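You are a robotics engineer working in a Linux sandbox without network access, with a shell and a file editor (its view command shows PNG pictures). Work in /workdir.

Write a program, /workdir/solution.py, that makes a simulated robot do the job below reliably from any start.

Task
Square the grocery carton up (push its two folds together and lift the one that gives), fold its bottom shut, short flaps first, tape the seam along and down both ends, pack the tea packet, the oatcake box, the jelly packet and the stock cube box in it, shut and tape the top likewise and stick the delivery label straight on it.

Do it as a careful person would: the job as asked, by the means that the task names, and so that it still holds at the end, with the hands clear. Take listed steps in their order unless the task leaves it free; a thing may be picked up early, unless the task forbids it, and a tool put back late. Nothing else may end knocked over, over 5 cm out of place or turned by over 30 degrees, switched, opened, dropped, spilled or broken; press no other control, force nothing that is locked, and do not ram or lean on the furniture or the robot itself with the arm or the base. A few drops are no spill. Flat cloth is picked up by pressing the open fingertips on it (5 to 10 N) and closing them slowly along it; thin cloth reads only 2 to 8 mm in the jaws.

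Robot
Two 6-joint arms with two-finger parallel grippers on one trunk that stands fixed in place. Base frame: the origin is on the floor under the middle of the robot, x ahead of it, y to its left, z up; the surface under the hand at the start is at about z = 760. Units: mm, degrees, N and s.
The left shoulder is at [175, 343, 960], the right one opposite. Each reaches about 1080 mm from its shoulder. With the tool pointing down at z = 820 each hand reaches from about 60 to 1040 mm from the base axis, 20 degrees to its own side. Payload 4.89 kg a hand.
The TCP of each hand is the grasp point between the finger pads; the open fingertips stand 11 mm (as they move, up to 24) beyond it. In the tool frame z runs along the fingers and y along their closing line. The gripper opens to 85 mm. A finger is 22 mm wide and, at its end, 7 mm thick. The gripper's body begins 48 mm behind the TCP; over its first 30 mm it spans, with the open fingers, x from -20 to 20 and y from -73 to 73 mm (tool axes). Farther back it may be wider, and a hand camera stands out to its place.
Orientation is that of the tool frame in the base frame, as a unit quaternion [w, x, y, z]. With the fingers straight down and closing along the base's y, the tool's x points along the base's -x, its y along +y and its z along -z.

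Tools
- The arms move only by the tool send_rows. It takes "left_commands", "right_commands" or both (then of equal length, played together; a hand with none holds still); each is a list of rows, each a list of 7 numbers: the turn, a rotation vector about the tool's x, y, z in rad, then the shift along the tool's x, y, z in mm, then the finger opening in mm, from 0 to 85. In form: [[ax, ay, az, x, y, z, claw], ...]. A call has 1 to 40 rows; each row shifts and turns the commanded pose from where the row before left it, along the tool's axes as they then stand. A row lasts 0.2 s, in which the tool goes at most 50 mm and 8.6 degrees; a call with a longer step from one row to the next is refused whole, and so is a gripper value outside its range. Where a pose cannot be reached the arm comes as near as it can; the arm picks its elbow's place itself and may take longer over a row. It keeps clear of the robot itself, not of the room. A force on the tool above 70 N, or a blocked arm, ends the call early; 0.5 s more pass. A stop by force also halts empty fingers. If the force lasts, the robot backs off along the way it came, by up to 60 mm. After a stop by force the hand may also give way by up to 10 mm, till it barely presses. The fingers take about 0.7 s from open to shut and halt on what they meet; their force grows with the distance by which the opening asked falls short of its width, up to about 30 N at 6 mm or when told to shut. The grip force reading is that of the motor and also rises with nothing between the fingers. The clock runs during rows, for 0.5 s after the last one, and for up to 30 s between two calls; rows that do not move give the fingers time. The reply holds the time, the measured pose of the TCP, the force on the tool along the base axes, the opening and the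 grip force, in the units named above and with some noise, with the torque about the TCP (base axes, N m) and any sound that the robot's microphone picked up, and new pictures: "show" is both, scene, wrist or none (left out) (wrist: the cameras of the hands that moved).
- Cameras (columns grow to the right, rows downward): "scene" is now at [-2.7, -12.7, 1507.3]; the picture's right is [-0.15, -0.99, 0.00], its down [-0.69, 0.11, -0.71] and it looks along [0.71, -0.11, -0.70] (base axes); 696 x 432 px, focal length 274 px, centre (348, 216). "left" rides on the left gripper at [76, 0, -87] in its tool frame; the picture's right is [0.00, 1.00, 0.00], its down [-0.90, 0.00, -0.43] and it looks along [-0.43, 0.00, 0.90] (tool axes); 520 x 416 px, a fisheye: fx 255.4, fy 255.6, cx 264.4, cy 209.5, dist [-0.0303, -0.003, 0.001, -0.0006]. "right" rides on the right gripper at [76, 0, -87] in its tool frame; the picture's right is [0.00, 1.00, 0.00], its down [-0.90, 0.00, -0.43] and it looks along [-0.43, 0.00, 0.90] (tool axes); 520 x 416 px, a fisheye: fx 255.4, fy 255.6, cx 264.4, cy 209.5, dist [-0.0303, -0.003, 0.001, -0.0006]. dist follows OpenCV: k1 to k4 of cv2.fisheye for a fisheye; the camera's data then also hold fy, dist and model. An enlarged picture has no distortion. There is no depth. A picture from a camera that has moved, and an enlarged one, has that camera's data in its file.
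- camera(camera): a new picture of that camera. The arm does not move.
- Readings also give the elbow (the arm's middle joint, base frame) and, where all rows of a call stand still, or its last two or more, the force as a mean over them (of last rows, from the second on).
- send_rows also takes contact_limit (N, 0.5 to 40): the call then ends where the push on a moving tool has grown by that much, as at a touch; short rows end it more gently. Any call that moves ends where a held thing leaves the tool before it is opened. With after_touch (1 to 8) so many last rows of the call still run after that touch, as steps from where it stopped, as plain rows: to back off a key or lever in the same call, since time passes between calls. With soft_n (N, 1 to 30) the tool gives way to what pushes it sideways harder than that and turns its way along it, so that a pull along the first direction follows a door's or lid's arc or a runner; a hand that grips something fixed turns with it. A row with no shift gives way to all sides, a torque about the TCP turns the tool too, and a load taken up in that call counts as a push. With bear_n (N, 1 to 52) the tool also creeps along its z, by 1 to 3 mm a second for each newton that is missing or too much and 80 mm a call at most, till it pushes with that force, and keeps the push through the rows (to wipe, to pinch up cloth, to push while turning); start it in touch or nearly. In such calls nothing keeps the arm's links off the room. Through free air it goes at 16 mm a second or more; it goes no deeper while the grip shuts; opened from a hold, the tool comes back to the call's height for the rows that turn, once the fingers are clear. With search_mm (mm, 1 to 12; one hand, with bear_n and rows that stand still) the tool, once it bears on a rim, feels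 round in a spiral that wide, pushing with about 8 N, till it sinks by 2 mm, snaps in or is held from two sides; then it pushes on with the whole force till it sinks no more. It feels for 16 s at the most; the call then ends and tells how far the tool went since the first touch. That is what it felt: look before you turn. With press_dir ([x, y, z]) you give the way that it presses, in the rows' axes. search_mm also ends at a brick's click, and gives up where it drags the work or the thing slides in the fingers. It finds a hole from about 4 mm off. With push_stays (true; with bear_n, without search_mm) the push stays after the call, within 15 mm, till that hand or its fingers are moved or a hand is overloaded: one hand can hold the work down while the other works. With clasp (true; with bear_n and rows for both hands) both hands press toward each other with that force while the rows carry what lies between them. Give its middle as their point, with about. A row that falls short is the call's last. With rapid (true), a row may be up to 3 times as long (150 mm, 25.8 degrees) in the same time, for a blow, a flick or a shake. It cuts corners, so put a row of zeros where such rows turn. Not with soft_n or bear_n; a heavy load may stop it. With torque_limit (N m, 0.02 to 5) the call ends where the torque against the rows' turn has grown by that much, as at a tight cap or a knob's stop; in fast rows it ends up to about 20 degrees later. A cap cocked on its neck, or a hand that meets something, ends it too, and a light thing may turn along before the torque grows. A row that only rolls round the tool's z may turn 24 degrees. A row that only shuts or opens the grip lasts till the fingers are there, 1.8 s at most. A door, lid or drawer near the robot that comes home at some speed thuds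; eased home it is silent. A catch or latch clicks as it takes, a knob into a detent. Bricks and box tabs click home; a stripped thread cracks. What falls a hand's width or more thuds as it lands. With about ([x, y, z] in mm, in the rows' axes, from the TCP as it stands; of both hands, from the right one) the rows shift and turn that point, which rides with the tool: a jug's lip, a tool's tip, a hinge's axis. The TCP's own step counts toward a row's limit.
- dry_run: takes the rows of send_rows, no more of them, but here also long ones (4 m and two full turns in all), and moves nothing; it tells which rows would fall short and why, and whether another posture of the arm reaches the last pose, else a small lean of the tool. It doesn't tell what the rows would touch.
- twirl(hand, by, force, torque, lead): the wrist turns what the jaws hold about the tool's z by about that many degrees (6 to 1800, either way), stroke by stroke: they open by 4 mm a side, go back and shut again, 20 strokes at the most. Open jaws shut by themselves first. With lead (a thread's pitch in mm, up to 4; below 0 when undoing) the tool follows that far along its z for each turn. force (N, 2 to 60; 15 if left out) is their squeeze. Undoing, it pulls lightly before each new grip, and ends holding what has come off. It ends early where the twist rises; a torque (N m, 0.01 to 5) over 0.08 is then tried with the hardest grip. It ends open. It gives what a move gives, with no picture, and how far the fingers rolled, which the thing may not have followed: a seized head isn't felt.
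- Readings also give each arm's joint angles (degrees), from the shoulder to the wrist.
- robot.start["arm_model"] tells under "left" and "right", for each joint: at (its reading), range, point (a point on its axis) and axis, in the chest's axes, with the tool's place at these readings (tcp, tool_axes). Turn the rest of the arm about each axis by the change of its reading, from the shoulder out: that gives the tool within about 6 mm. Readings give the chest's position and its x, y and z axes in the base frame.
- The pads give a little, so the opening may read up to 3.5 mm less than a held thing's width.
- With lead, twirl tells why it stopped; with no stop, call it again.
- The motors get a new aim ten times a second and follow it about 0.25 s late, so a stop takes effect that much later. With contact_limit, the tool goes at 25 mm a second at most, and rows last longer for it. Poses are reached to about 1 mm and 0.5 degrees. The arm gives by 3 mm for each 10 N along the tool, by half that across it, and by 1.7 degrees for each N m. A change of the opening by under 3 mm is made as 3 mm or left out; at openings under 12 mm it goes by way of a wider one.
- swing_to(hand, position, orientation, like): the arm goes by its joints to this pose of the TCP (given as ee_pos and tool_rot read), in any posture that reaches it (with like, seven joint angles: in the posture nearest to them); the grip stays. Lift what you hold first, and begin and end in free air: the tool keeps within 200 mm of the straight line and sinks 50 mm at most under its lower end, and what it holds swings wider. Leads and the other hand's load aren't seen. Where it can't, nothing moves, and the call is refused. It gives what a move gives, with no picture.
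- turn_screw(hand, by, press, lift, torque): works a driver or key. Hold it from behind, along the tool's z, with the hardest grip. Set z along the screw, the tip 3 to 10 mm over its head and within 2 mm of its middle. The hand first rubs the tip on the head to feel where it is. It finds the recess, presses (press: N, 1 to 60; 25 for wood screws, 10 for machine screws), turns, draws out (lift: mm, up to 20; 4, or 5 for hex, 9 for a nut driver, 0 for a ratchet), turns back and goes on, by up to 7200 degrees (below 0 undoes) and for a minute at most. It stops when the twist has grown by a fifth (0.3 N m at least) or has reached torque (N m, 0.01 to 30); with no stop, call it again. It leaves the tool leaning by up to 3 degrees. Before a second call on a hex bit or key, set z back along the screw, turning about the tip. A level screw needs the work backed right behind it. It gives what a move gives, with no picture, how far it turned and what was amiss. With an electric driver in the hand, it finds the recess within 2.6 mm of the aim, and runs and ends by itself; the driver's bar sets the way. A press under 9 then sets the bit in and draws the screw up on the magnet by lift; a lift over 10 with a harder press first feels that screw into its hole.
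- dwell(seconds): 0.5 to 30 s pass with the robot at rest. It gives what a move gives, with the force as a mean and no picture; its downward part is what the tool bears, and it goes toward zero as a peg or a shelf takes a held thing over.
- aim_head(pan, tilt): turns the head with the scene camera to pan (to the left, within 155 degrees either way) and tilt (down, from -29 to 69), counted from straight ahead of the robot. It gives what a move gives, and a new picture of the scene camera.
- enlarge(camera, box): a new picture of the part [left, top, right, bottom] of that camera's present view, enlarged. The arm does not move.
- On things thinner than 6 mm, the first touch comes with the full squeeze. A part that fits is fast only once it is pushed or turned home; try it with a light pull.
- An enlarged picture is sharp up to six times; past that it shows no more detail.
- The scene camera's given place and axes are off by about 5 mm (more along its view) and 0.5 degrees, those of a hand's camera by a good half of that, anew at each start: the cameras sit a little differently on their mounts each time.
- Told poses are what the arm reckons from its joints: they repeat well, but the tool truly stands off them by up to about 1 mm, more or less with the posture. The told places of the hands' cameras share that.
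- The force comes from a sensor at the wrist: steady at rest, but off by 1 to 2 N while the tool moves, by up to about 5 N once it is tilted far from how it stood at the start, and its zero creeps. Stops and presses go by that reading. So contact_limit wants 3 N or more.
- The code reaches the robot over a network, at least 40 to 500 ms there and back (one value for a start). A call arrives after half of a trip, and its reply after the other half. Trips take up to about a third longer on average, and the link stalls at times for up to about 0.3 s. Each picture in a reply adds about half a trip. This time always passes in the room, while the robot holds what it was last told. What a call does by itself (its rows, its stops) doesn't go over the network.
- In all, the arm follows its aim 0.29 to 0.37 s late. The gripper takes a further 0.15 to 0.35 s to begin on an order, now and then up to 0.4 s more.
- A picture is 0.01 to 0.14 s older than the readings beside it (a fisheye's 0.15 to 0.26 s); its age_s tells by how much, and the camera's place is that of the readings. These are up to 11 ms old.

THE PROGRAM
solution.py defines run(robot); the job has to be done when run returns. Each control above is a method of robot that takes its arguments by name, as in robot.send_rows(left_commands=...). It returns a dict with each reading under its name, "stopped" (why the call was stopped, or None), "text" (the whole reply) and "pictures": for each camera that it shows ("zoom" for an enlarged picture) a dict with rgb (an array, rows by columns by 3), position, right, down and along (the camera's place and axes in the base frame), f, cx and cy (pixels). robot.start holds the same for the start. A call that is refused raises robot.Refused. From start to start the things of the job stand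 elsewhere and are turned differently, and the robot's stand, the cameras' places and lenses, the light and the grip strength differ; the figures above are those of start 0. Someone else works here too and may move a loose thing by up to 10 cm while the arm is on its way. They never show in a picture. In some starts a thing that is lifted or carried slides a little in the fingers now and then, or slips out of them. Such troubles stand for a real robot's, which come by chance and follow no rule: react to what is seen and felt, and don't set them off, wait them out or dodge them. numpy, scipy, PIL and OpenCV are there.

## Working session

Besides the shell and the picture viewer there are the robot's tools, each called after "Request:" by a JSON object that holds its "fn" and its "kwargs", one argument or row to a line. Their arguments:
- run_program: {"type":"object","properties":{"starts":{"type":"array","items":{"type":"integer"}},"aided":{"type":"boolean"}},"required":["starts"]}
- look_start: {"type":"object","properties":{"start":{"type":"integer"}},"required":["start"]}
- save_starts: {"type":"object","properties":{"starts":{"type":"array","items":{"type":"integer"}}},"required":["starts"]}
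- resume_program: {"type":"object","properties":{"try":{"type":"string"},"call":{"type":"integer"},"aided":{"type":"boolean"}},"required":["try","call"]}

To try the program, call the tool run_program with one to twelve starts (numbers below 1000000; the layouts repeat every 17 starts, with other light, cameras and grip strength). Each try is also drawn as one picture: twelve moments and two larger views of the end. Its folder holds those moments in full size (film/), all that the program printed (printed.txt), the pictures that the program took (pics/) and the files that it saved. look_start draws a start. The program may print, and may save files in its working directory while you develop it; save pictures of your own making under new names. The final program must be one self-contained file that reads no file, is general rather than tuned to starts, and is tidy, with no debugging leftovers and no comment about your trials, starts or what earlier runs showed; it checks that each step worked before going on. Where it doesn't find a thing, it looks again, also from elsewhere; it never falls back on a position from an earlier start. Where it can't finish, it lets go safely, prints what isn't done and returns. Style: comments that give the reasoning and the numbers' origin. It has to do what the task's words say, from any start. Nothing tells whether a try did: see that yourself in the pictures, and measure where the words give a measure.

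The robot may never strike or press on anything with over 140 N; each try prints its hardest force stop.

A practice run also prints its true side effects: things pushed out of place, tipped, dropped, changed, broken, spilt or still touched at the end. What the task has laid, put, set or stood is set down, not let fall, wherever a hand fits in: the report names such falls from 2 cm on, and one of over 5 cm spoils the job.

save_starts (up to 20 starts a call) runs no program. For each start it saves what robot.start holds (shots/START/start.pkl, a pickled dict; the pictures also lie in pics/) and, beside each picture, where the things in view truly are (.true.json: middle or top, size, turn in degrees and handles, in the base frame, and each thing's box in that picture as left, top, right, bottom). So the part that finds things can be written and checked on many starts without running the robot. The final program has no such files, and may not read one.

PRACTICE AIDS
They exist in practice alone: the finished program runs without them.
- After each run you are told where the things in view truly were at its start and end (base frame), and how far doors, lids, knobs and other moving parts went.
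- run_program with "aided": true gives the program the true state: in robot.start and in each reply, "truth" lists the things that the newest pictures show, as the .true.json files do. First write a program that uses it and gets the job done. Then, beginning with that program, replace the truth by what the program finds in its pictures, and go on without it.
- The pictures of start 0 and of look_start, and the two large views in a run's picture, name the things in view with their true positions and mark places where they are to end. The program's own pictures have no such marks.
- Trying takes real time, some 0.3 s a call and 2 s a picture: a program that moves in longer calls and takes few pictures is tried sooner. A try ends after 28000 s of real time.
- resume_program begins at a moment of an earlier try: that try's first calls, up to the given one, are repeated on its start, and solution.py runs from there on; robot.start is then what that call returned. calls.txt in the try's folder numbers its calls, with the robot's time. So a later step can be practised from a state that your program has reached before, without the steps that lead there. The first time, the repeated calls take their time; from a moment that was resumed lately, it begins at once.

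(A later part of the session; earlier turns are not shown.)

```bash
cd /workdir/dev; wc -l *.py *.sh; cat core.py
```

```text
    48 clear.py
   309 core.py
   130 dbg.py
   132 eyes.py
    43 eyes0.py
   130 fake.py
    11 fk.py
    21 geo.py
   544 job.py
    11 lay.py
     9 main.py
    12 mont.py
    16 orth.py
    22 ortho.py
    13 pk.py
     4 r0.py
   278 sight.py
    17 sizes.py
    30 t1.py
     8 t2.py
    22 t3.py
    21 x1.py
    24 x2.py
     4 all.sh
     2 log.sh
     3 mk.sh
     4 res.sh
  1868 total
import math
import re
from collections import namedtuple

import cv2
import numpy as np
from scipy.optimize import least_squares
from scipy.spatial.transform import Rotation

HANDS = ("left", "right")
SIDE = {"left": -1.0, "right": 1.0}
UP = np.array([0.0, 0.0, 1.0])
TABLE = 760.0


class Trouble(Exception):
    """A step did not go as it should."""


# ---------------------------------------------------------------- geometry

def sin(degrees):
    return math.sin(math.radians(degrees))


def cos(degrees):
    return math.cos(math.radians(degrees))


def vec(*a):
    return np.array(a, float)


def unit(v):
    v = np.asarray(v, float)
    return v / np.linalg.norm(v)


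def turn(axis, degrees):
    return Rotation.from_rotvec(unit(axis) * math.radians(degrees)).as_matrix()


def turn_between(Ra, Rb):
    """The rotation vector, in Ra's axes, that takes Ra to Rb."""
    return Rotation.from_matrix(Ra.T @ Rb).as_rotvec()


def blend(a, b, t):
    """The pose that lies the fraction t of the way from pose a to pose b."""
    return a[0] + (b[0] - a[0]) * t, a[1] @ Rotation.from_rotvec(turn_between(a[1], b[1]) * t).as_matrix()


def shifted(pose, by):
    return (pose[0] + by, *pose[1:])


def frame(along, camera):
    """The tool orientation with the fingers along one direction and the camera as near to another side as can be."""
    z = unit(along)
    y = unit(np.cross(z, camera))
    return np.column_stack([np.cross(y, z), y, z])


def tip_reach(opening):
    """How far the fingertips stand beyond the TCP: 11 mm open, 24 mm shut, on the arc of the 57 mm finger links."""
    return 24.0 - 56.9 + math.sqrt(57.15 ** 2 - (opening / 2 - 5.2) ** 2)


class Spot:
    """A level frame on the table: u to the right, v away from the robot (at the heading), h up."""

    def __init__(self, x, y, heading):
        self.x, self.y, self.heading = float(x), float(y), float(heading)
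        self.V = vec(cos(heading), sin(heading), 0)
        self.U = np.cross(self.V, UP)
        self.axes = np.column_stack([self.U, self.V, UP])

    def at(self, u, v, h):
        return vec(self.x, self.y, TABLE) + self.axes @ vec(u, v, h)

    def local(self, point):
        return self.axes.T @ (point - self.at(0, 0, 0))

    def moved(self, u=0.0, v=0.0, by=0.0):
        return Spot(*self.at(u, v, 0)[:2], self.heading + by)

    def towards(self, other, t):
        return Spot(self.x + (other.x - self.x) * t, self.y + (other.y - self.y) * t, self.heading + (other.heading - self.heading) * t)

    def apart(self, other):
        return math.hypot(other.x - self.x, other.y - self.y)

    def tip(self, point, along, camera, opening, corner=(0.0, 0.0)):
        """The pose that puts a point of the fingertips' end face (corner, in tool x and y) at a place of this frame."""
        R = self.axes @ frame(along, camera)
        return self.at(*point) - R @ vec(*corner, tip_reach(opening)), R, opening

    def __repr__(self):
        return "(%.1f, %.1f, %.1f deg)" % (self.x, self.y, self.heading)


# ---------------------------------------------------------------- arms

class Arm:
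    """Forward and inverse kinematics from the model that the robot gives at the start."""

    def __init__(self, start, hand):
        model = start["arm_model"][hand]
        chest = np.array(start["chest position"], float)
        self.live = [i for i, a in enumerate(model["axis"]) if np.linalg.norm(a) > 0.5]
        self.at = np.array(model["at"], float)[self.live]
        self.range = np.array(model["range"], float)[self.live]
        self.point = np.array(model["point"], float)[self.live] + chest
        self.axis = np.array([unit(model["axis"][i]) for i in self.live])
        self.tcp = np.array(model["tcp"], float) + chest
        self.tool = Rotation.from_matrix(np.array(model["tool_axes"], float).T).as_matrix()

    def forward(self, q):
        """The tool's place and orientation, and each joint's point and axis."""
        turns = Rotation.from_rotvec(self.axis * np.radians(q - self.at)[:, None]).as_matrix()
        R, t = np.eye(3), np.zeros(3)
        points, axes = [], []
        for p, a, Ri in zip(self.point, self.axis, turns):
            points.append(R @ p + t)
            axes.append(R @ a)
            t = t + R @ (p - Ri @ p)
            R = R @ Ri
        return R @ self.tcp + t, R @ self.tool, np.array(points), np.array(axes)

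    def follow(self, pose, q):
        """The joint angles for a pose near to the posture q, or None; 300 mm weigh as much as one radian."""
        q = np.array(q, float)
        for _ in range(60):
            p, R, points, axes = self.forward(q)
            error = np.r_[(pose[0] - p) / 300, R @ turn_between(R, pose[1])]
            if np.linalg.norm(error) < 1e-3:
                return q
            J = np.vstack([np.cross(axes, p - points).T / 300, axes.T])
            step = np.linalg.solve(J.T @ J + 1e-4 * np.eye(6), J.T @ error)
            q += np.degrees(step * min(1.0, 0.3 / np.abs(step).max()))
        return None

    def posture(self, pose):
        """The elbow-up joint angles for a pose, or None. The roll is left to the end, since only the last joint makes it."""
        q = vec(0, 30, 90, 120, 90, 0)
        p, R = self.forward(q)[:2]
        swung = Rotation.align_vectors([pose[1][:, 2]], [R[:, 2]])[0].as_matrix() @ R
        for t in np.linspace(0.2, 1, 5):
            q = self.follow(blend((p, R), (pose[0], swung), t), q)
            if q is None:
                return None
        q[5] += math.degrees(turn_between(swung, pose[1]) @ swung.T @ self.forward(q)[3][5])
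        q[5] = (q[5] + 180) % 360 - 180
        return q

    def reaches(self, pose):
        """Whether the arm gets there with some room at each joint's end and without its elbow stretched."""
        q = self.posture(pose)
        return q is not None and q[2] > 25 and bool(np.all((q > self.range[:, 0] + 4) & (q < self.range[:, 1] - 4)))


class Rig:
    """Moves the hands through poses (position, orientation[, opening]) given in the base frame."""

    def __init__(self, robot):
        self.robot = robot
        self.now = robot.start
        self.arm = {h: Arm(robot.start, h) for h in HANDS}
        self.aim = {h: self.pose(h) for h in HANDS}
        self.opening = {h: min(85.0, self.width(h)) for h in HANDS}
        self.carries = {}
        self.zero = {h: np.zeros(3) for h in HANDS}

    def pose(self, hand):
        w, x, y, z = self.now[hand + "_tool_rot"]
        return np.array(self.now[hand + "_ee_pos"], float), Rotation.from_quat([x, y, z, w]).as_matrix()

    def force(self, hand):
        return np.array(self.now[hand + "_ft_force"], float)

    def width(self, hand):
        return float(self.now[hand + "_width"])

    def settle(self, hands=HANDS):
        """Take the measured poses as the commanded ones: right in free air and after a stop."""
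        for hand in hands:
            self.aim[hand] = self.pose(hand)

    def subdivide(self, paths, step, spin):
        """Each hand's poses row by row; the hands reach their n-th waypoints together."""
        last = {h: (*self.aim[h], self.opening[h]) for h in paths}
        rows = {h: [] for h in paths}
        for k in range(max(map(len, paths.values()))):
            goals = {h: (*path[min(k, len(path) - 1)], last[h][2])[:3] for h, path in paths.items()}
            count = max(max(np.linalg.norm(goals[h][0] - last[h][0]) / step,
                            math.degrees(np.linalg.norm(turn_between(last[h][1], goals[h][1]))) / spin) for h in paths)
            count = max(1, math.ceil(count - 1e-6))
            for h in paths:
                rows[h] += [(*blend(last[h], goals[h], i / count), goals[h][2]) for i in range(1, count + 1)]
            last = goals
        return rows

    def send(self, poses, **options):
        commands = {}
        for hand, path in poses.items():
            commands[hand + "_commands"] = rows = []
            for p, R, opening in path:
                p0, R0 = self.aim[hand]
                rows.append([*turn_between(R0, R).tolist(), *(R0.T @ (p - p0)).tolist(), float(opening)])
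                self.aim[hand], self.opening[hand] = (p, R), opening
        self.now = self.robot.send_rows(**commands, **options)

    def move(self, left=(), right=(), step=45.0, spin=8.0, **options):
        """Play the hands' waypoints together. True if a touch ended the move (only with contact_limit)."""
        paths = {h: list(path) for h, path in zip(HANDS, (left, right)) if len(path)}
        while all(paths.values()):
            poses = self.subdivide(paths, step, spin)
            self.send({h: rows[:40] for h, rows in poses.items()}, **options)
            stop, done = self.now["stopped"], 40
            if stop or "out of reach" in self.now["text"]:
                # A stop makes the robot forget what both hands were told, so a resting hand's push has to be given anew.
                resting = {h: [self.aim[h]] * len(poses[next(iter(poses))]) for h in HANDS}
                poses = {**resting, **poses}
                self.settle()
                if not stop:
                    raise Trouble("an arm could not reach where it had to go")
                let_go = re.search(r"row (\d+) \((left|right) hand\): the held thing left", stop)
                if not let_go:
                    if "contact_limit" in options:
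                        return True
                    raise Trouble("an arm met something on its way")
                # The robot also reports this when two open fingers just lift off a surface.
                if let_go[2] in self.carries:
                    raise Trouble("the %s slipped out of the fingers" % self.carries.pop(let_go[2]))
                done = int(let_go[1]) - 1
            paths = {h: rows[done:] for h, rows in poses.items()}
        return False

    def route(self, hand, waypoints):
        """Straight lines through the waypoints, with the turns that the joints would make, so that none runs out."""
        arm, path = self.arm[hand], []
        last, q0 = self.aim[hand], np.array(self.now[hand + "_joint angles"], float)[arm.live]
        for goal in waypoints:
            q1 = arm.posture(goal)
            if q1 is None:
                raise Trouble("a place is out of the %s arm's reach" % hand)
            for t in (0.25, 0.5, 0.75):
                path.append((last[0] + (goal[0] - last[0]) * t, arm.forward(q0 + (q1 - q0) * t)[1], *goal[2:]))
            path.append(goal)
            last, q0 = goal, q1
        return path

    def travel(self, left=(), right=(), **options):
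        """A move through free air, which ends at rest."""
        ways = {h: way for h, way in zip(HANDS, (left, right)) if len(way)}
        self.settle(ways)
        return self.move(**{h: self.route(h, way) + [way[-1]] for h, way in ways.items()}, **options)

    def together(self, pairs, **options):
        left, right = zip(*pairs)
        return self.move(left=left, right=right, **options)

    def here(self, hand, by=(0, 0, 0), opening=None):
        """The hand's commanded pose, shifted."""
        return self.aim[hand][0] + by, self.aim[hand][1], self.opening[hand] if opening is None else opening

    def grip(self, **openings):
        """Set the fingers and wait for them: they start up to 0.75 s late."""
        self.move(**{h: [self.here(h, opening=o)] * 4 for h, o in openings.items()})

    def touch(self, hand, by, limit=4.0, step=2.0):
        """Feel along a line. How far the hand went until it touched, or None."""
        start = self.pose(hand)[0]
        if self.move(**{hand: [self.here(hand, by)]}, step=step, contact_limit=limit):
            return float((self.pose(hand)[0] - start) @ unit(by))
        return None

    def tare(self, hand):
        """Note what the force sensor reads in free air: its zero shifts as the tool tilts."""
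        self.move(**{hand: [self.here(hand)] * 3})
        self.zero[hand] = self.force(hand)

    def push(self, hand, direction):
        return float((self.zero[hand] - self.force(hand)) @ direction)

    def bear(self, hand, direction, newtons, most=12.0):
        """Creep along a direction until the hand pushes with that force; how far it went.

        Unlike a touch this stops nothing, so the other hand keeps its own push. Arm and fingers give by about 0.5 mm a newton.
        """
        went = 0.0
        for _ in range(14):
            lack = newtons - self.push(hand, direction)
            if -0.35 * newtons < lack < 0.12 * newtons:
                return went
            step = float(np.clip(lack * 0.5, -3, max(3, 0.3 * newtons)))
            went += step
            if went > most:
                break
            self.move(**{hand: [self.here(hand, direction * step)] * 4})
        raise Trouble("the %s hand found nothing to press on" % hand)

    def stroke(self, hand, by, direction, newtons, stage):
        """Slide or roll along a surface, and mend the push after every stage; how far it crept."""
        count, crept = math.ceil(np.linalg.norm(by) / stage), self.bear(hand, direction, newtons, 8)
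        for _ in range(count):
            self.move(**{hand: [self.here(hand, by / count)] * 3}, step=4)
            crept += self.bear(hand, direction, newtons, 8)
        return crept
```

```bash
cd /workdir/dev; cat sizes.py sight.py
```

```text
# ---------------------------------------------------------------- the things (mm)

# The carton: inside length and width, height of a wall, depth of a flap, thickness of the board.
LENGTH, WIDTH, WALL, FLAP, BOARD = 240.0, 170.0, 101.0, 86.0, 3.5
END, FLANK = LENGTH / 2 + BOARD, WIDTH / 2 + BOARD
# How high the middle of the walls is while the bottom (it stands on its open top flaps) or the top faces up.
MIDDLE = {"bottom": WALL / 2 + FLAP - 0.5, "top": WALL / 2 + BOARD / 2}
RIM = {end: middle + WALL / 2 for end, middle in MIDDLE.items()}
TRAY_FLOOR = 4.0
GOODS = {"tea packet": (110, 52, 40), "oatcake box": (115, 50, 40), "jelly packet": (85, 54, 28), "stock cube box": (75, 48, 26)}
LABEL, FEEDER = (76.0, 114.0), 75.0
# The tape gun, from the middle of its roller: towards the nose, towards the roll, and up as it lies on its side.
TAPE, ROLLER, GUN_HEIGHT = 48.0, 12.5, 29.0
HUB, HUB_RADIUS, ROLL_RADIUS = vec(-106, 61, 26), 37.0, 54.0
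HANDLE = vec(-230, 34, 16)


# ---------------------------------------------------------------- finding things in a picture

# Hue (middle and half width, degrees), then the ranges of saturation and brightness. They are wide, since light
# and colour cast vary: colour only tells things apart, edges place them.
COLOURS = {"board": (33, 16, (0.28, 0.9), (0.1, 1)),
           "red": (2, 14, (0.4, 1), (0.25, 1)),
           "tape": (38, 12, (0.55, 1), (0.25, 1)),
           "blue": (212, 25, (0.25, 1), (0.2, 1)),
           "white": (0, 180, (0, 0.25), (0.5, 1)),
           "dark": (0, 180, (0, 0.35), (0, 0.5)),
           "tea packet": (125, 35, (0.25, 1), (0.2, 1)),
           "oatcake box": (32, 11, (0.4, 1), (0.4, 1)),
           "jelly packet": (4, 13, (0.45, 1), (0.35, 1)),
           "stock cube box": (52, 11, (0.22, 0.8), (0.55, 1))}
DIRECTIONS = 12


class Sighting(namedtuple("Sighting", "spot shapes edges colours")):
    """Where a thing seems to lie, the shapes of its parts, and how well its edges and its colours show there (0 to 1)."""

    @property
    def clear(self):
        return self.edges > 0.52 and self.colours > 0.6


def line(a, b, count=12):
    """Marks along an edge: rows of place, direction and kind (-1 for an edge, else the number of a colour)."""
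    a, b = vec(*a), vec(*b)
    return np.array([[*(a + (b - a) * (i + 0.5) / count), *unit(b - a), -1] for i in range(count)])


def outline(u0, u1, v0, v1, h, count=12):
    corners = [(u0, v0, h), (u1, v0, h), (u1, v1, h), (u0, v1, h)]
    return np.vstack([line(corners[i - 1], corners[i], count) for i in range(4)])


def circle(u, v, h, radius, count=24):
    return np.array([[u + radius * cos(a), v + radius * sin(a), h, -sin(a), cos(a), 0, -1] for a in np.arange(count) * 360 / count])


def painted(colour, marks):
    """The same marks, asking for a colour there and not for an edge."""
    return np.column_stack([marks[:, :6], np.full(len(marks), list(COLOURS).index(colour))])


def likeness(hsv, colour):
    hue, spread, *ranges = COLOURS[colour]
    like = np.clip((spread + 4 - np.abs((hsv[..., 0] - hue + 180) % 360 - 180)) / 8, 0, 1) if spread < 180 else 1.0
    for channel, (low, high) in zip((1, 2), ranges):
        like = like * np.clip(1 + np.minimum(hsv[..., channel] - low, high - hsv[..., channel]) / 0.08, 0, 1)
    return like


class Photo:
    """A hand camera's picture with its fisheye model."""

    FINGERS, CIRCLE = 240, 255  # open fingers hide the rows below this; the lens's image ends at this radius (px)

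    def __init__(self, picture, offset):
        self.rgb, self.lens = picture["rgb"], picture["dist"]
        self.eye = np.array(picture["position"], float) + offset
        self.axes = np.column_stack([picture["right"], picture["down"], picture["along"]])
        self.centre, self.focal = vec(picture["cx"], picture["cy"]), vec(picture["f"], picture["fy"])

    def pixels(self, points):
        ray = (points - self.eye) @ self.axes
        aside = np.hypot(ray[..., 0], ray[..., 1]) + 1e-9
        angle = np.arctan2(aside, ray[..., 2])
        bent = angle * np.polyval([*self.lens[::-1], 1], angle ** 2)
        return self.centre + self.focal * ray[..., :2] * (bent / aside)[..., None]

    def sample(self, points):
        """The colours at an array of points, and which of them are in clear view."""
        at = self.pixels(points).astype(np.float32)
        seen = (at[..., 1] > 2) & (at[..., 1] < self.FINGERS) & (np.linalg.norm(at - self.centre, axis=-1) < self.CIRCLE)
        return cv2.remap(self.rgb.astype(np.float32) / 255, at, None, cv2.INTER_LINEAR, borderMode=cv2.BORDER_REPLICATE), seen


class Plan:
    """A photo redrawn as if the camera looked straight down, where moving a thing on the table only shifts its marks.

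    It holds one map for each direction of an edge and one for each colour, all from 0 to 1.
    """

    FOCAL, HALF, UNSEEN = 330.0, 400, 0.3

    def __init__(self, photo):
        self.photo, self.eye = photo, photo.eye
        x, y = np.meshgrid(*[np.arange(-self.HALF, self.HALF + 1) / self.FOCAL] * 2)
        rgb, seen = photo.sample(self.eye + np.dstack([x, y, -np.ones_like(x)]))
        self.seen = cv2.erode(seen.astype(np.uint8), np.ones((7, 7)), borderValue=0) > 0
        # Shade changes lightness but hardly the tint, so the tint counts double.
        lab = cv2.cvtColor(rgb, cv2.COLOR_RGB2Lab) * np.float32([1, 2, 2])
        x, y = np.meshgrid(*[np.arange(-9.0, 10)] * 2)
        maps = []
        for angle in np.arange(DIRECTIONS) * 180 / DIRECTIONS:
            along, across = x * cos(angle) + y * sin(angle), y * cos(angle) - x * sin(angle)
            kernel = across * np.exp(-(along / 4) ** 2 / 2 - (across / 1.3) ** 2 / 2)
            step = np.linalg.norm(cv2.filter2D(lab, -1, kernel * 2 / np.abs(kernel).sum()), axis=2)
            # A faint edge (a step of 6) counts half as much as the strongest, so that no single one decides.
            maps.append(step / (step + 6))
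        hsv = cv2.cvtColor(cv2.GaussianBlur(rgb, (0, 0), 1.5), cv2.COLOR_RGB2HSV)
        maps += [likeness(hsv, colour) for colour in COLOURS]
        self.sharp = np.where(self.seen, np.array(maps, np.float32), np.float32(self.UNSEEN))
        self.broad = np.array([cv2.dilate(m, np.ones((5, 5))) for m in self.sharp[:DIRECTIONS]] + list(self.sharp[DIRECTIONS:]))

    def lookup(self, marks, spot, shifts):
        """Map, row and column of each mark, for each shift of the spot along the base's x and y."""
        ray = spot.at(0, 0, 0) + marks[:, :3] @ spot.axes.T - self.eye
        way = marks[:, 3:6] @ spot.axes.T
        scale = self.FOCAL / np.maximum(-ray[:, 2], 20)
        flat = way[:, :2] + ray[:, :2] * (way[:, 2] * scale / self.FOCAL)[:, None]
        direction = np.rint(np.arctan2(flat[:, 1], flat[:, 0]) / math.pi * DIRECTIONS).astype(int) % DIRECTIONS
        column, row = (np.clip(np.rint((ray[:, i] + shifts[:, None]) * scale).astype(int) + self.HALF, 0, 2 * self.HALF) for i in (0, 1))
        return np.where(marks[:, 6] < 0, direction, DIRECTIONS + marks[:, 6].astype(int)), row[:, None], column[None]

    def search(self, maps, parts, guess, reach, step, swing, spin):
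        """The best place on a grid for each heading, best first. Each part of a thing takes the shape that suits it best."""
        shifts, found = np.arange(-math.ceil(reach / step), math.ceil(reach / step) + 1) * step, []
        for by in np.arange(-math.ceil(swing / spin), math.ceil(swing / spin) + 1) * spin:
            spot = guess.moved(by=by)
            scores = [np.array([maps[self.lookup(marks, spot, shifts)].sum(-1) for marks in part.values()]) for part in parts]
            total = sum(score.max(0) for score in scores)
            row, column = np.unravel_index(total.argmax(), total.shape)
            shapes = [list(part)[score[:, row, column].argmax()] for part, score in zip(parts, scores)]
            found.append((total.max(), Spot(spot.x + shifts[column], spot.y + shifts[row], spot.heading), shapes))
        return sorted(found, key=lambda f: -f[0])

    def fit(self, parts, guess, reach, swing):
        """Seek a thing (a list of parts, each a dict of shapes) within `reach` mm and `swing` degrees of a guess."""
        marks = np.vstack([next(iter(part.values())) for part in parts])
        # The first grid is as coarse as the broad maps allow: five pixels, also at the thing's far corners.
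        step = 5 * (self.eye[2] - TABLE - marks[:, 2].max()) / self.FOCAL
        spin = math.degrees(1.5 * step / np.abs(marks[:, :2]).max())
        few = [dict(list(part.items())[::2 if len(part) > 2 else 1]) for part in parts]
        rough = self.search(self.broad, few, guess, reach, step, swing, spin)[:4]
        best = max((self.search(self.sharp, parts, f[1], 1.5 * step, step / 4, spin, spin / 3)[0] for f in rough), key=lambda f: f[0])
        _, spot, shapes = self.search(self.sharp, parts, best[1], step / 3, step / 12, spin / 3, spin / 12)[0]
        marks = np.vstack([part[shape] for part, shape in zip(parts, shapes)])
        index = self.lookup(marks, spot, np.zeros(1))
        value, seen, edge = self.sharp[index].ravel(), self.seen[index[1:]].ravel(), marks[:, 6] < 0
        if min(seen[edge].mean(), seen[~edge].mean()) < 0.5:
            return Sighting(spot, shapes, 0.0, 0.0)
        return Sighting(spot, shapes, value[edge & seen].mean(), value[~edge & seen].mean())


def find_hub(photo, hub, axes):
    """The middle of the tape gun's hub and the gun's axes, from the dark ring between the red hub and the roll.

    Between two fingers the gun can slide, and turn about their closing line only: four unknowns.
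    """
    bearing, radius = np.arange(0, 2 * math.pi, 0.08)[:, None], np.arange(10, 64, 0.2)
    for _ in range(3):
        points = hub + np.dstack([radius * np.cos(bearing), radius * np.sin(bearing)]) @ axes[:, :2].T
        rgb, seen = photo.sample(points)
        hsv = cv2.cvtColor(cv2.blur(rgb, (5, 1)), cv2.COLOR_RGB2HSV)
        inside, outside = np.roll(hsv, 15, 1), np.roll(hsv, -15, 1)
        ring = (np.minimum(inside, outside) - hsv)[..., 2] * likeness(inside, "red") * likeness(outside, "tape") * seen
        rays = (points[np.arange(len(ring)), ring.argmax(1)] - photo.eye)[ring.max(1) > 0.04]
        if len(rays) < len(ring) / 3:
            return None

        def misfit(x):
            middle, normal = hub + x[:3] - photo.eye, turn(axes[:, 1], x[3]) @ axes[:, 2]
            return np.linalg.norm(rays * (middle @ normal / (rays @ normal))[:, None] - middle, axis=1) - HUB_RADIUS

        x = least_squares(misfit, np.zeros(4), loss="soft_l1", f_scale=0.3).x
        hub, axes = hub + x[:3], turn(axes[:, 1], x[3]) @ axes
    return hub, axes


def bare_stretch(photo, carton, track):
    """At how many of these places (u, h) on the carton's middle line there is no tape.

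    Tape is much less blue than the board beside it, in light and in shade alike.
    """
    across = [v * s for v in (8, 12, 16, 36, 40, 44) for s in (-1, 1)]
    rgb, _ = photo.sample(np.array([[carton.at(u, v, h) for v in across] for u, h in track]))
    tape, board = (part.sum(1)[:, 2] / part.sum(1)[:, 0] for part in np.split(rgb, 2, axis=1))
    return int(np.sum(tape > 0.8 * board))


# ---------------------------------------------------------------- what the things look like from above

def lying_carton(skews):
    """The open-ended tube on its front wall, with its end walls at one of these angles; 2 degrees is flat."""
    def shape(skew):
        left, high, far = WIDTH * cos(skew) - LENGTH / 2, WIDTH * sin(skew) + 2 * BOARD, WALL / 2 + FLAP
        foot, right = -LENGTH / 2 - BOARD * sin(skew), left + LENGTH
        marks = [line((right - 1, -far, high), (right - 1, far, high), 20), line((foot, -far, BOARD), (foot, far, BOARD), 20),
                 painted("board", outline(left + 12, right - 12, 12 - far, far - 12, high, 6))]
        for s in (-1, 1):
            marks += [line((left, s * far, high), (right, s * far, high), 16),
                      line((foot, s * (far - 2), 2 * BOARD), (left, s * (far - 2), high), 8),
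                      line((left, s * WALL / 2, high), (left, s * far, high), 5)]
        return np.vstack(marks)

    return [{skew: shape(skew) for skew in skews}]


def open_carton(end):
    """The carton with the four flaps of this end standing up: both borders of each flap's edge."""
    rim, u, v = RIM[end] + FLAP, LENGTH / 2, WIDTH / 2
    marks = [painted("board", outline(-u, u, -v, v, rim - 25, 6))]
    for s in (-1, 1):
        for k in (0, BOARD):
            marks += [line((-u, s * (v + k), rim), (u, s * (v + k), rim), 16),
                      line((s * (u + k), -v, rim - BOARD), (s * (u + k), v, rim - BOARD))]
    return [{0: np.vstack(marks)}]


def ajar_carton(end):
    """The carton with its two long flaps sprung back part of the way; 0 degrees is upright, 90 shut."""
    across = vec(LENGTH / 2 - 2, 0, 0)

    def flap(s, angle):
        up, out = vec(0, -s * sin(angle), cos(angle)), vec(0, s * cos(angle), sin(angle)) * BOARD
        crease = vec(0, s * (FLANK - BOARD / 2), RIM[end]) + out / 2
        tip, face = crease + up * FLAP, crease + up * 60
        return np.vstack([line(tip - across, tip + across), line(tip - out - across, tip - out + across),
                          line(crease - across, crease + across, 16), *[line(crease + k * across, tip + k * across, 10) for k in (-1, 1)],
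                          painted("board", line(face - across * 0.8, face + across * 0.8, 8))])

    return [{angle: flap(s, angle) for angle in np.arange(24, 76, 1.5)} for s in (-1, 1)]


def shut_carton(end):
    """The closed end, with the two borders of the tape or with the bare seam."""
    top = RIM[end] + BOARD / 2
    body = np.vstack([outline(1.5 - END, END - 1.5, -FLANK, FLANK, top, 16), painted("board", outline(-105, 105, -70, 70, top, 6))])
    return [{0: body}, {v: np.vstack([line((-END, s * v, top), (END, s * v, top)) for s in (-1, 1)]) for v in (TAPE / 2, 1.5)}]


def carton_on_side():
    """The carton on its side, the open top towards the robot: a wall and its flap face up."""
    u, near, far, top = LENGTH / 2, -WALL / 2 - FLAP, WALL / 2 + BOARD / 2, 2 * FLANK
    return [{0: np.vstack([outline(-u - 1, u + 1, near, far, top, 16), painted("board", outline(12 - u, u - 12, near + 12, far - 12, top, 6))])}]


def packet(name, floor):
    """One of the goods, face up: a coloured top with a white name panel."""
    long, wide, high = GOODS[name]
    u, v, h = long / 2, wide / 2, floor + high
    return [{0: np.vstack([outline(-u, u, -v, v, h, 10), outline(-0.92 * u, 0.92 * u, -0.33 * v, 0.74 * v, h, 6),
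                           *[painted(name, line((-0.9 * u, k * v, h), (0.9 * u, k * v, h), 8)) for k in (-0.88, -0.42, 0.87)],
                           *[painted("white", line((-0.8 * u, k * v, h), (0.8 * u, k * v, h), 4)) for k in (-0.2, 0.62)]])}]


def tape_gun():
    """The gun on its side, about the middle of its handle: a red hub in the roll of tape, and the red handle."""
    u, v, h = HANDLE[1] - HUB[1], HUB[0] - HANDLE[0], GUN_HEIGHT + HUB[2]
    top = GUN_HEIGHT + HANDLE[2]
    return [{0: np.vstack([circle(u, v, h, HUB_RADIUS), circle(u, v, h, ROLL_RADIUS), painted("red", circle(u, v, h, 28, 10)),
                           painted("tape", circle(u, v, h, 46, 10)), painted("red", line((0, -55, top), (0, 55, top))),
                           *[line((k, -60, top - 3), (k, 60, top - 3), 14) for k in (-10.5, 10.5)]])}]


def label(h, slopes=((0, 0),)):
    """The label, its blue heading towards +v and its other end at the height h.

    Held by that end, it starts at a slope and sags by a further angle, as a beam does under its own weight.
    """
    def shape(slope, sag):
        u, part = LABEL[0] / 2, np.arange(0.5, LABEL[1]) / LABEL[1]
        angles = np.radians(slope + sag * (1 - (1 - part) ** 3))
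        spine = np.cumsum(np.column_stack([0 * part, np.cos(angles), -np.sin(angles)]), axis=0) + vec(0, -LABEL[1] / 2, h)

        def at(across, along):
            return spine[along] + vec(across, 0, 0)

        return np.vstack([*[line(at(-u, k), at(u, k), 10) for k in (0, 90, -1)],
                          *[line(at(s * u, k), at(s * u, k + 28), 4) for s in (-1, 1) for k in range(0, 85, 28)],
                          *[painted("blue", line(at(-u, k), at(u, k), 6)) for k in (94, 109)],
                          *[painted("white", line(at(k, 30), at(k, 85), 6)) for k in (3 - u, u - 3)]])

    return [{slope: shape(*slope) for slope in slopes}]
```

```bash
cd /workdir/dev; cat eyes.py main.py
```

```text
# ---------------------------------------------------------------- looking

BASE = Spot(0, 0, 0)
CAMERA_AT = vec(76, 0, -87)
# At this height of the TCP the hands pass over the carton however it stands (272 mm with all flaps out).
CRUISE = 320.0

# Each state of the carton: what it looks like, and from where (u, v, h) the camera sees it whole.
# The squared tube is seen from its left, since from above its skew hardly shows.
CARTON = {"flat": (lying_carton([2]), (85, 0, 440)),
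          "skewed": (lying_carton(range(14, 67)), (40, 0, 490)),
          "square": (lying_carton(range(68, 97)), (-117, 0, 520)),
          "on its side": (carton_on_side(), (0, -42, 500)),
          **{end + " " + state: (model(end), (0, 0, RIM[end] + 305))
             for end in RIM for state, model in (("open", open_carton), ("ajar", ajar_carton), ("shut", shut_carton))}}
# The other things: what each looks like, and the hand that works with it.
THINGS = {**{name: (packet(name, TRAY_FLOOR), "left") for name in GOODS},
          "tape gun": (tape_gun(), "right"), "label": (label(FEEDER), "right")}


def home(hand):
    return BASE.tip((SIDE[hand] * 400, 560, CRUISE + 10), -UP, (0, -1, 0), 85)


def aloft(pose):
    """A pose raised to the cruising height, where the arms reach only about 760 mm ahead."""
    x, y, z = pose[0]
    return (vec(min(x, 760), y, max(z, TABLE + CRUISE)), *pose[1:])


class Eyes(Rig):
    """Finds the things with the hands' cameras and keeps where each was last seen."""

    def __init__(self, robot):
        super().__init__(robot)
        self.offset = {h: np.zeros(3) for h in HANDS}
        self.spots = {}
        self.carton, self.state, self.skew = None, "flat", 2.0
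        self.plan = None

    def fly(self, hand, *poses, **options):
        """Up, across and down to the first pose, and on through the others."""
        ends, over = (self.pose(hand), poses[0]), []
        if np.linalg.norm((ends[0][0] - ends[1][0])[:2]) > 40:
            over = [aloft(end) for end in ends if end[0][2] < TABLE + CRUISE - 15]
        self.travel(**{hand: over + list(poses)}, **options)

    def rest(self, *hands):
        """Park the hands high and to their sides, out of each other's way."""
        ways = {h: [aloft(self.pose(h)), home(h)] for h in hands if np.linalg.norm(self.pose(h)[0] - home(h)[0]) > 10}
        if ways:
            self.travel(**ways)

    def photo(self, hand):
        # A picture may be 0.26 s old and the arm 0.37 s late: let it stand first.
        self.move(**{hand: [self.here(hand)]})
        return Photo(self.robot.camera(camera=hand)["pictures"][hand], self.pose(hand)[1] @ self.offset[hand])

    def look(self, hand, eye, side):
        """Look down from `eye`, or from as near to it as the arm reaches, with the camera on the hand's side at that bearing."""
        self.rest(*[h for h in HANDS if h != hand and h not in self.carries])
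        inward = unit(self.arm[hand].point[1] - eye)
        shortcuts = [(nearer, swing) for nearer in range(0, 300, 15) for swing in range(-60, 61, 15)]
        for nearer, swing in sorted(shortcuts, key=lambda s: s[0] + abs(s[1])):
            # The camera sees from 21 degrees outside the tool's axis to the fingertips, 32 inside: a lean of 6 evens that out.
            out = vec(cos(side + swing), sin(side + swing), 0)
            R = frame(out * sin(6) - UP * cos(6), out)
            pose = eye + inward * nearer - R @ CAMERA_AT, R, 85
            if self.arm[hand].reaches(pose):
                self.fly(hand, pose)
                self.plan = Plan(self.photo(hand))
                return self.plan
        raise Trouble("the %s camera cannot get to where it has to look" % hand)

    def find(self, name, hand, looks, state, guess, side):
        """Look until a thing shows clearly, in one of its states, from right where that state is best seen.

        It may have been moved by 100 mm since the last look; if it doesn't show within that, look from all round.
        """
        for u, v in ((0, 0), (0, -120), (0, 120), (-160, 0), (160, 0)):
            spot = guess.moved(u, v)
            for _ in range(3):
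                eye = spot.at(*looks[state][1])
                plan = self.look(hand, eye, side)
                fits = {key: plan.fit(parts, spot, 110, 90 if u or v else 24) for key, (parts, _) in looks.items()}
                best = max(fits, key=lambda key: fits[key].edges * fits[key].clear)
                if not fits[best].clear:
                    break
                state, spot = best, fits[best].spot
                if np.linalg.norm(spot.at(*looks[state][1]) - eye) < 30:
                    return state, fits[best]
        raise Trouble("the %s is nowhere to be seen" % name)

    def see(self, name, side=90):
        parts, hand = THINGS[name]
        self.spots[name] = self.find(name, hand, {name: (parts, (0, 0, 330))}, name, self.spots[name], side)[1].spot
        return self.spots[name]

    def see_carton(self, *states):
        """Find the carton, and tell which of these states it is in."""
        expected = self.state if self.state in states else states[0]
        self.state, seen = self.find("carton", "left", {s: CARTON[s] for s in states}, expected, self.carton, self.carton.heading)
        self.carton, self.skew = seen.spot, seen.shapes[0]
        return self.state

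    def scan(self, hand, things):
        """Look over the hand's half of the table from high up, and move on while one of the things is missing."""
        for ahead, aside in ((780, 300), (780, 550), (780, 50), (650, 300), (900, 300)):
            middle = BASE.moved(SIDE[hand] * aside, ahead)
            plan = self.look(hand, middle.at(0, 0, 520), -SIDE[hand] * 25)
            for name in things.keys() - self.spots.keys():
                seen = plan.fit(things[name], middle, 300, 45)
                if seen.clear:
                    self.spots[name] = seen.spot
            if things.keys() <= self.spots.keys():
                return
        raise Trouble("nowhere to be seen: " + ", ".join(things.keys() - self.spots.keys()))

    def calibrate(self, name):
        """A camera's own error changes sign when the hand is rolled by half a turn; the place of a thing doesn't."""
        hand = THINGS[name][1]
        for _ in range(3):
            first, R = self.see(name, 90), self.pose(hand)[1]
            second = self.see(name, -90)
            rolled = (R - self.pose(hand)[1])[:2, :2]
            # The cameras are off by about 3 mm; at over 10 the thing itself has moved.
            if first.apart(second) < 2 * 10 and abs(first.heading - second.heading) < 3:
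                self.offset[hand][:2] += np.linalg.solve(rolled, (second.x - first.x, second.y - first.y))
                return
        raise Trouble("two looks at the %s don't agree" % name)


def run(robot):
    job = Job(robot)
    steps = job.steps()
    while steps and job.achieve(*steps[0][1:]):
        steps.pop(0)
    job.withdraw()
    print("Not done: " + ", ".join(step[0] for step in steps) if steps else "The carton is packed, taped and labelled.")
```

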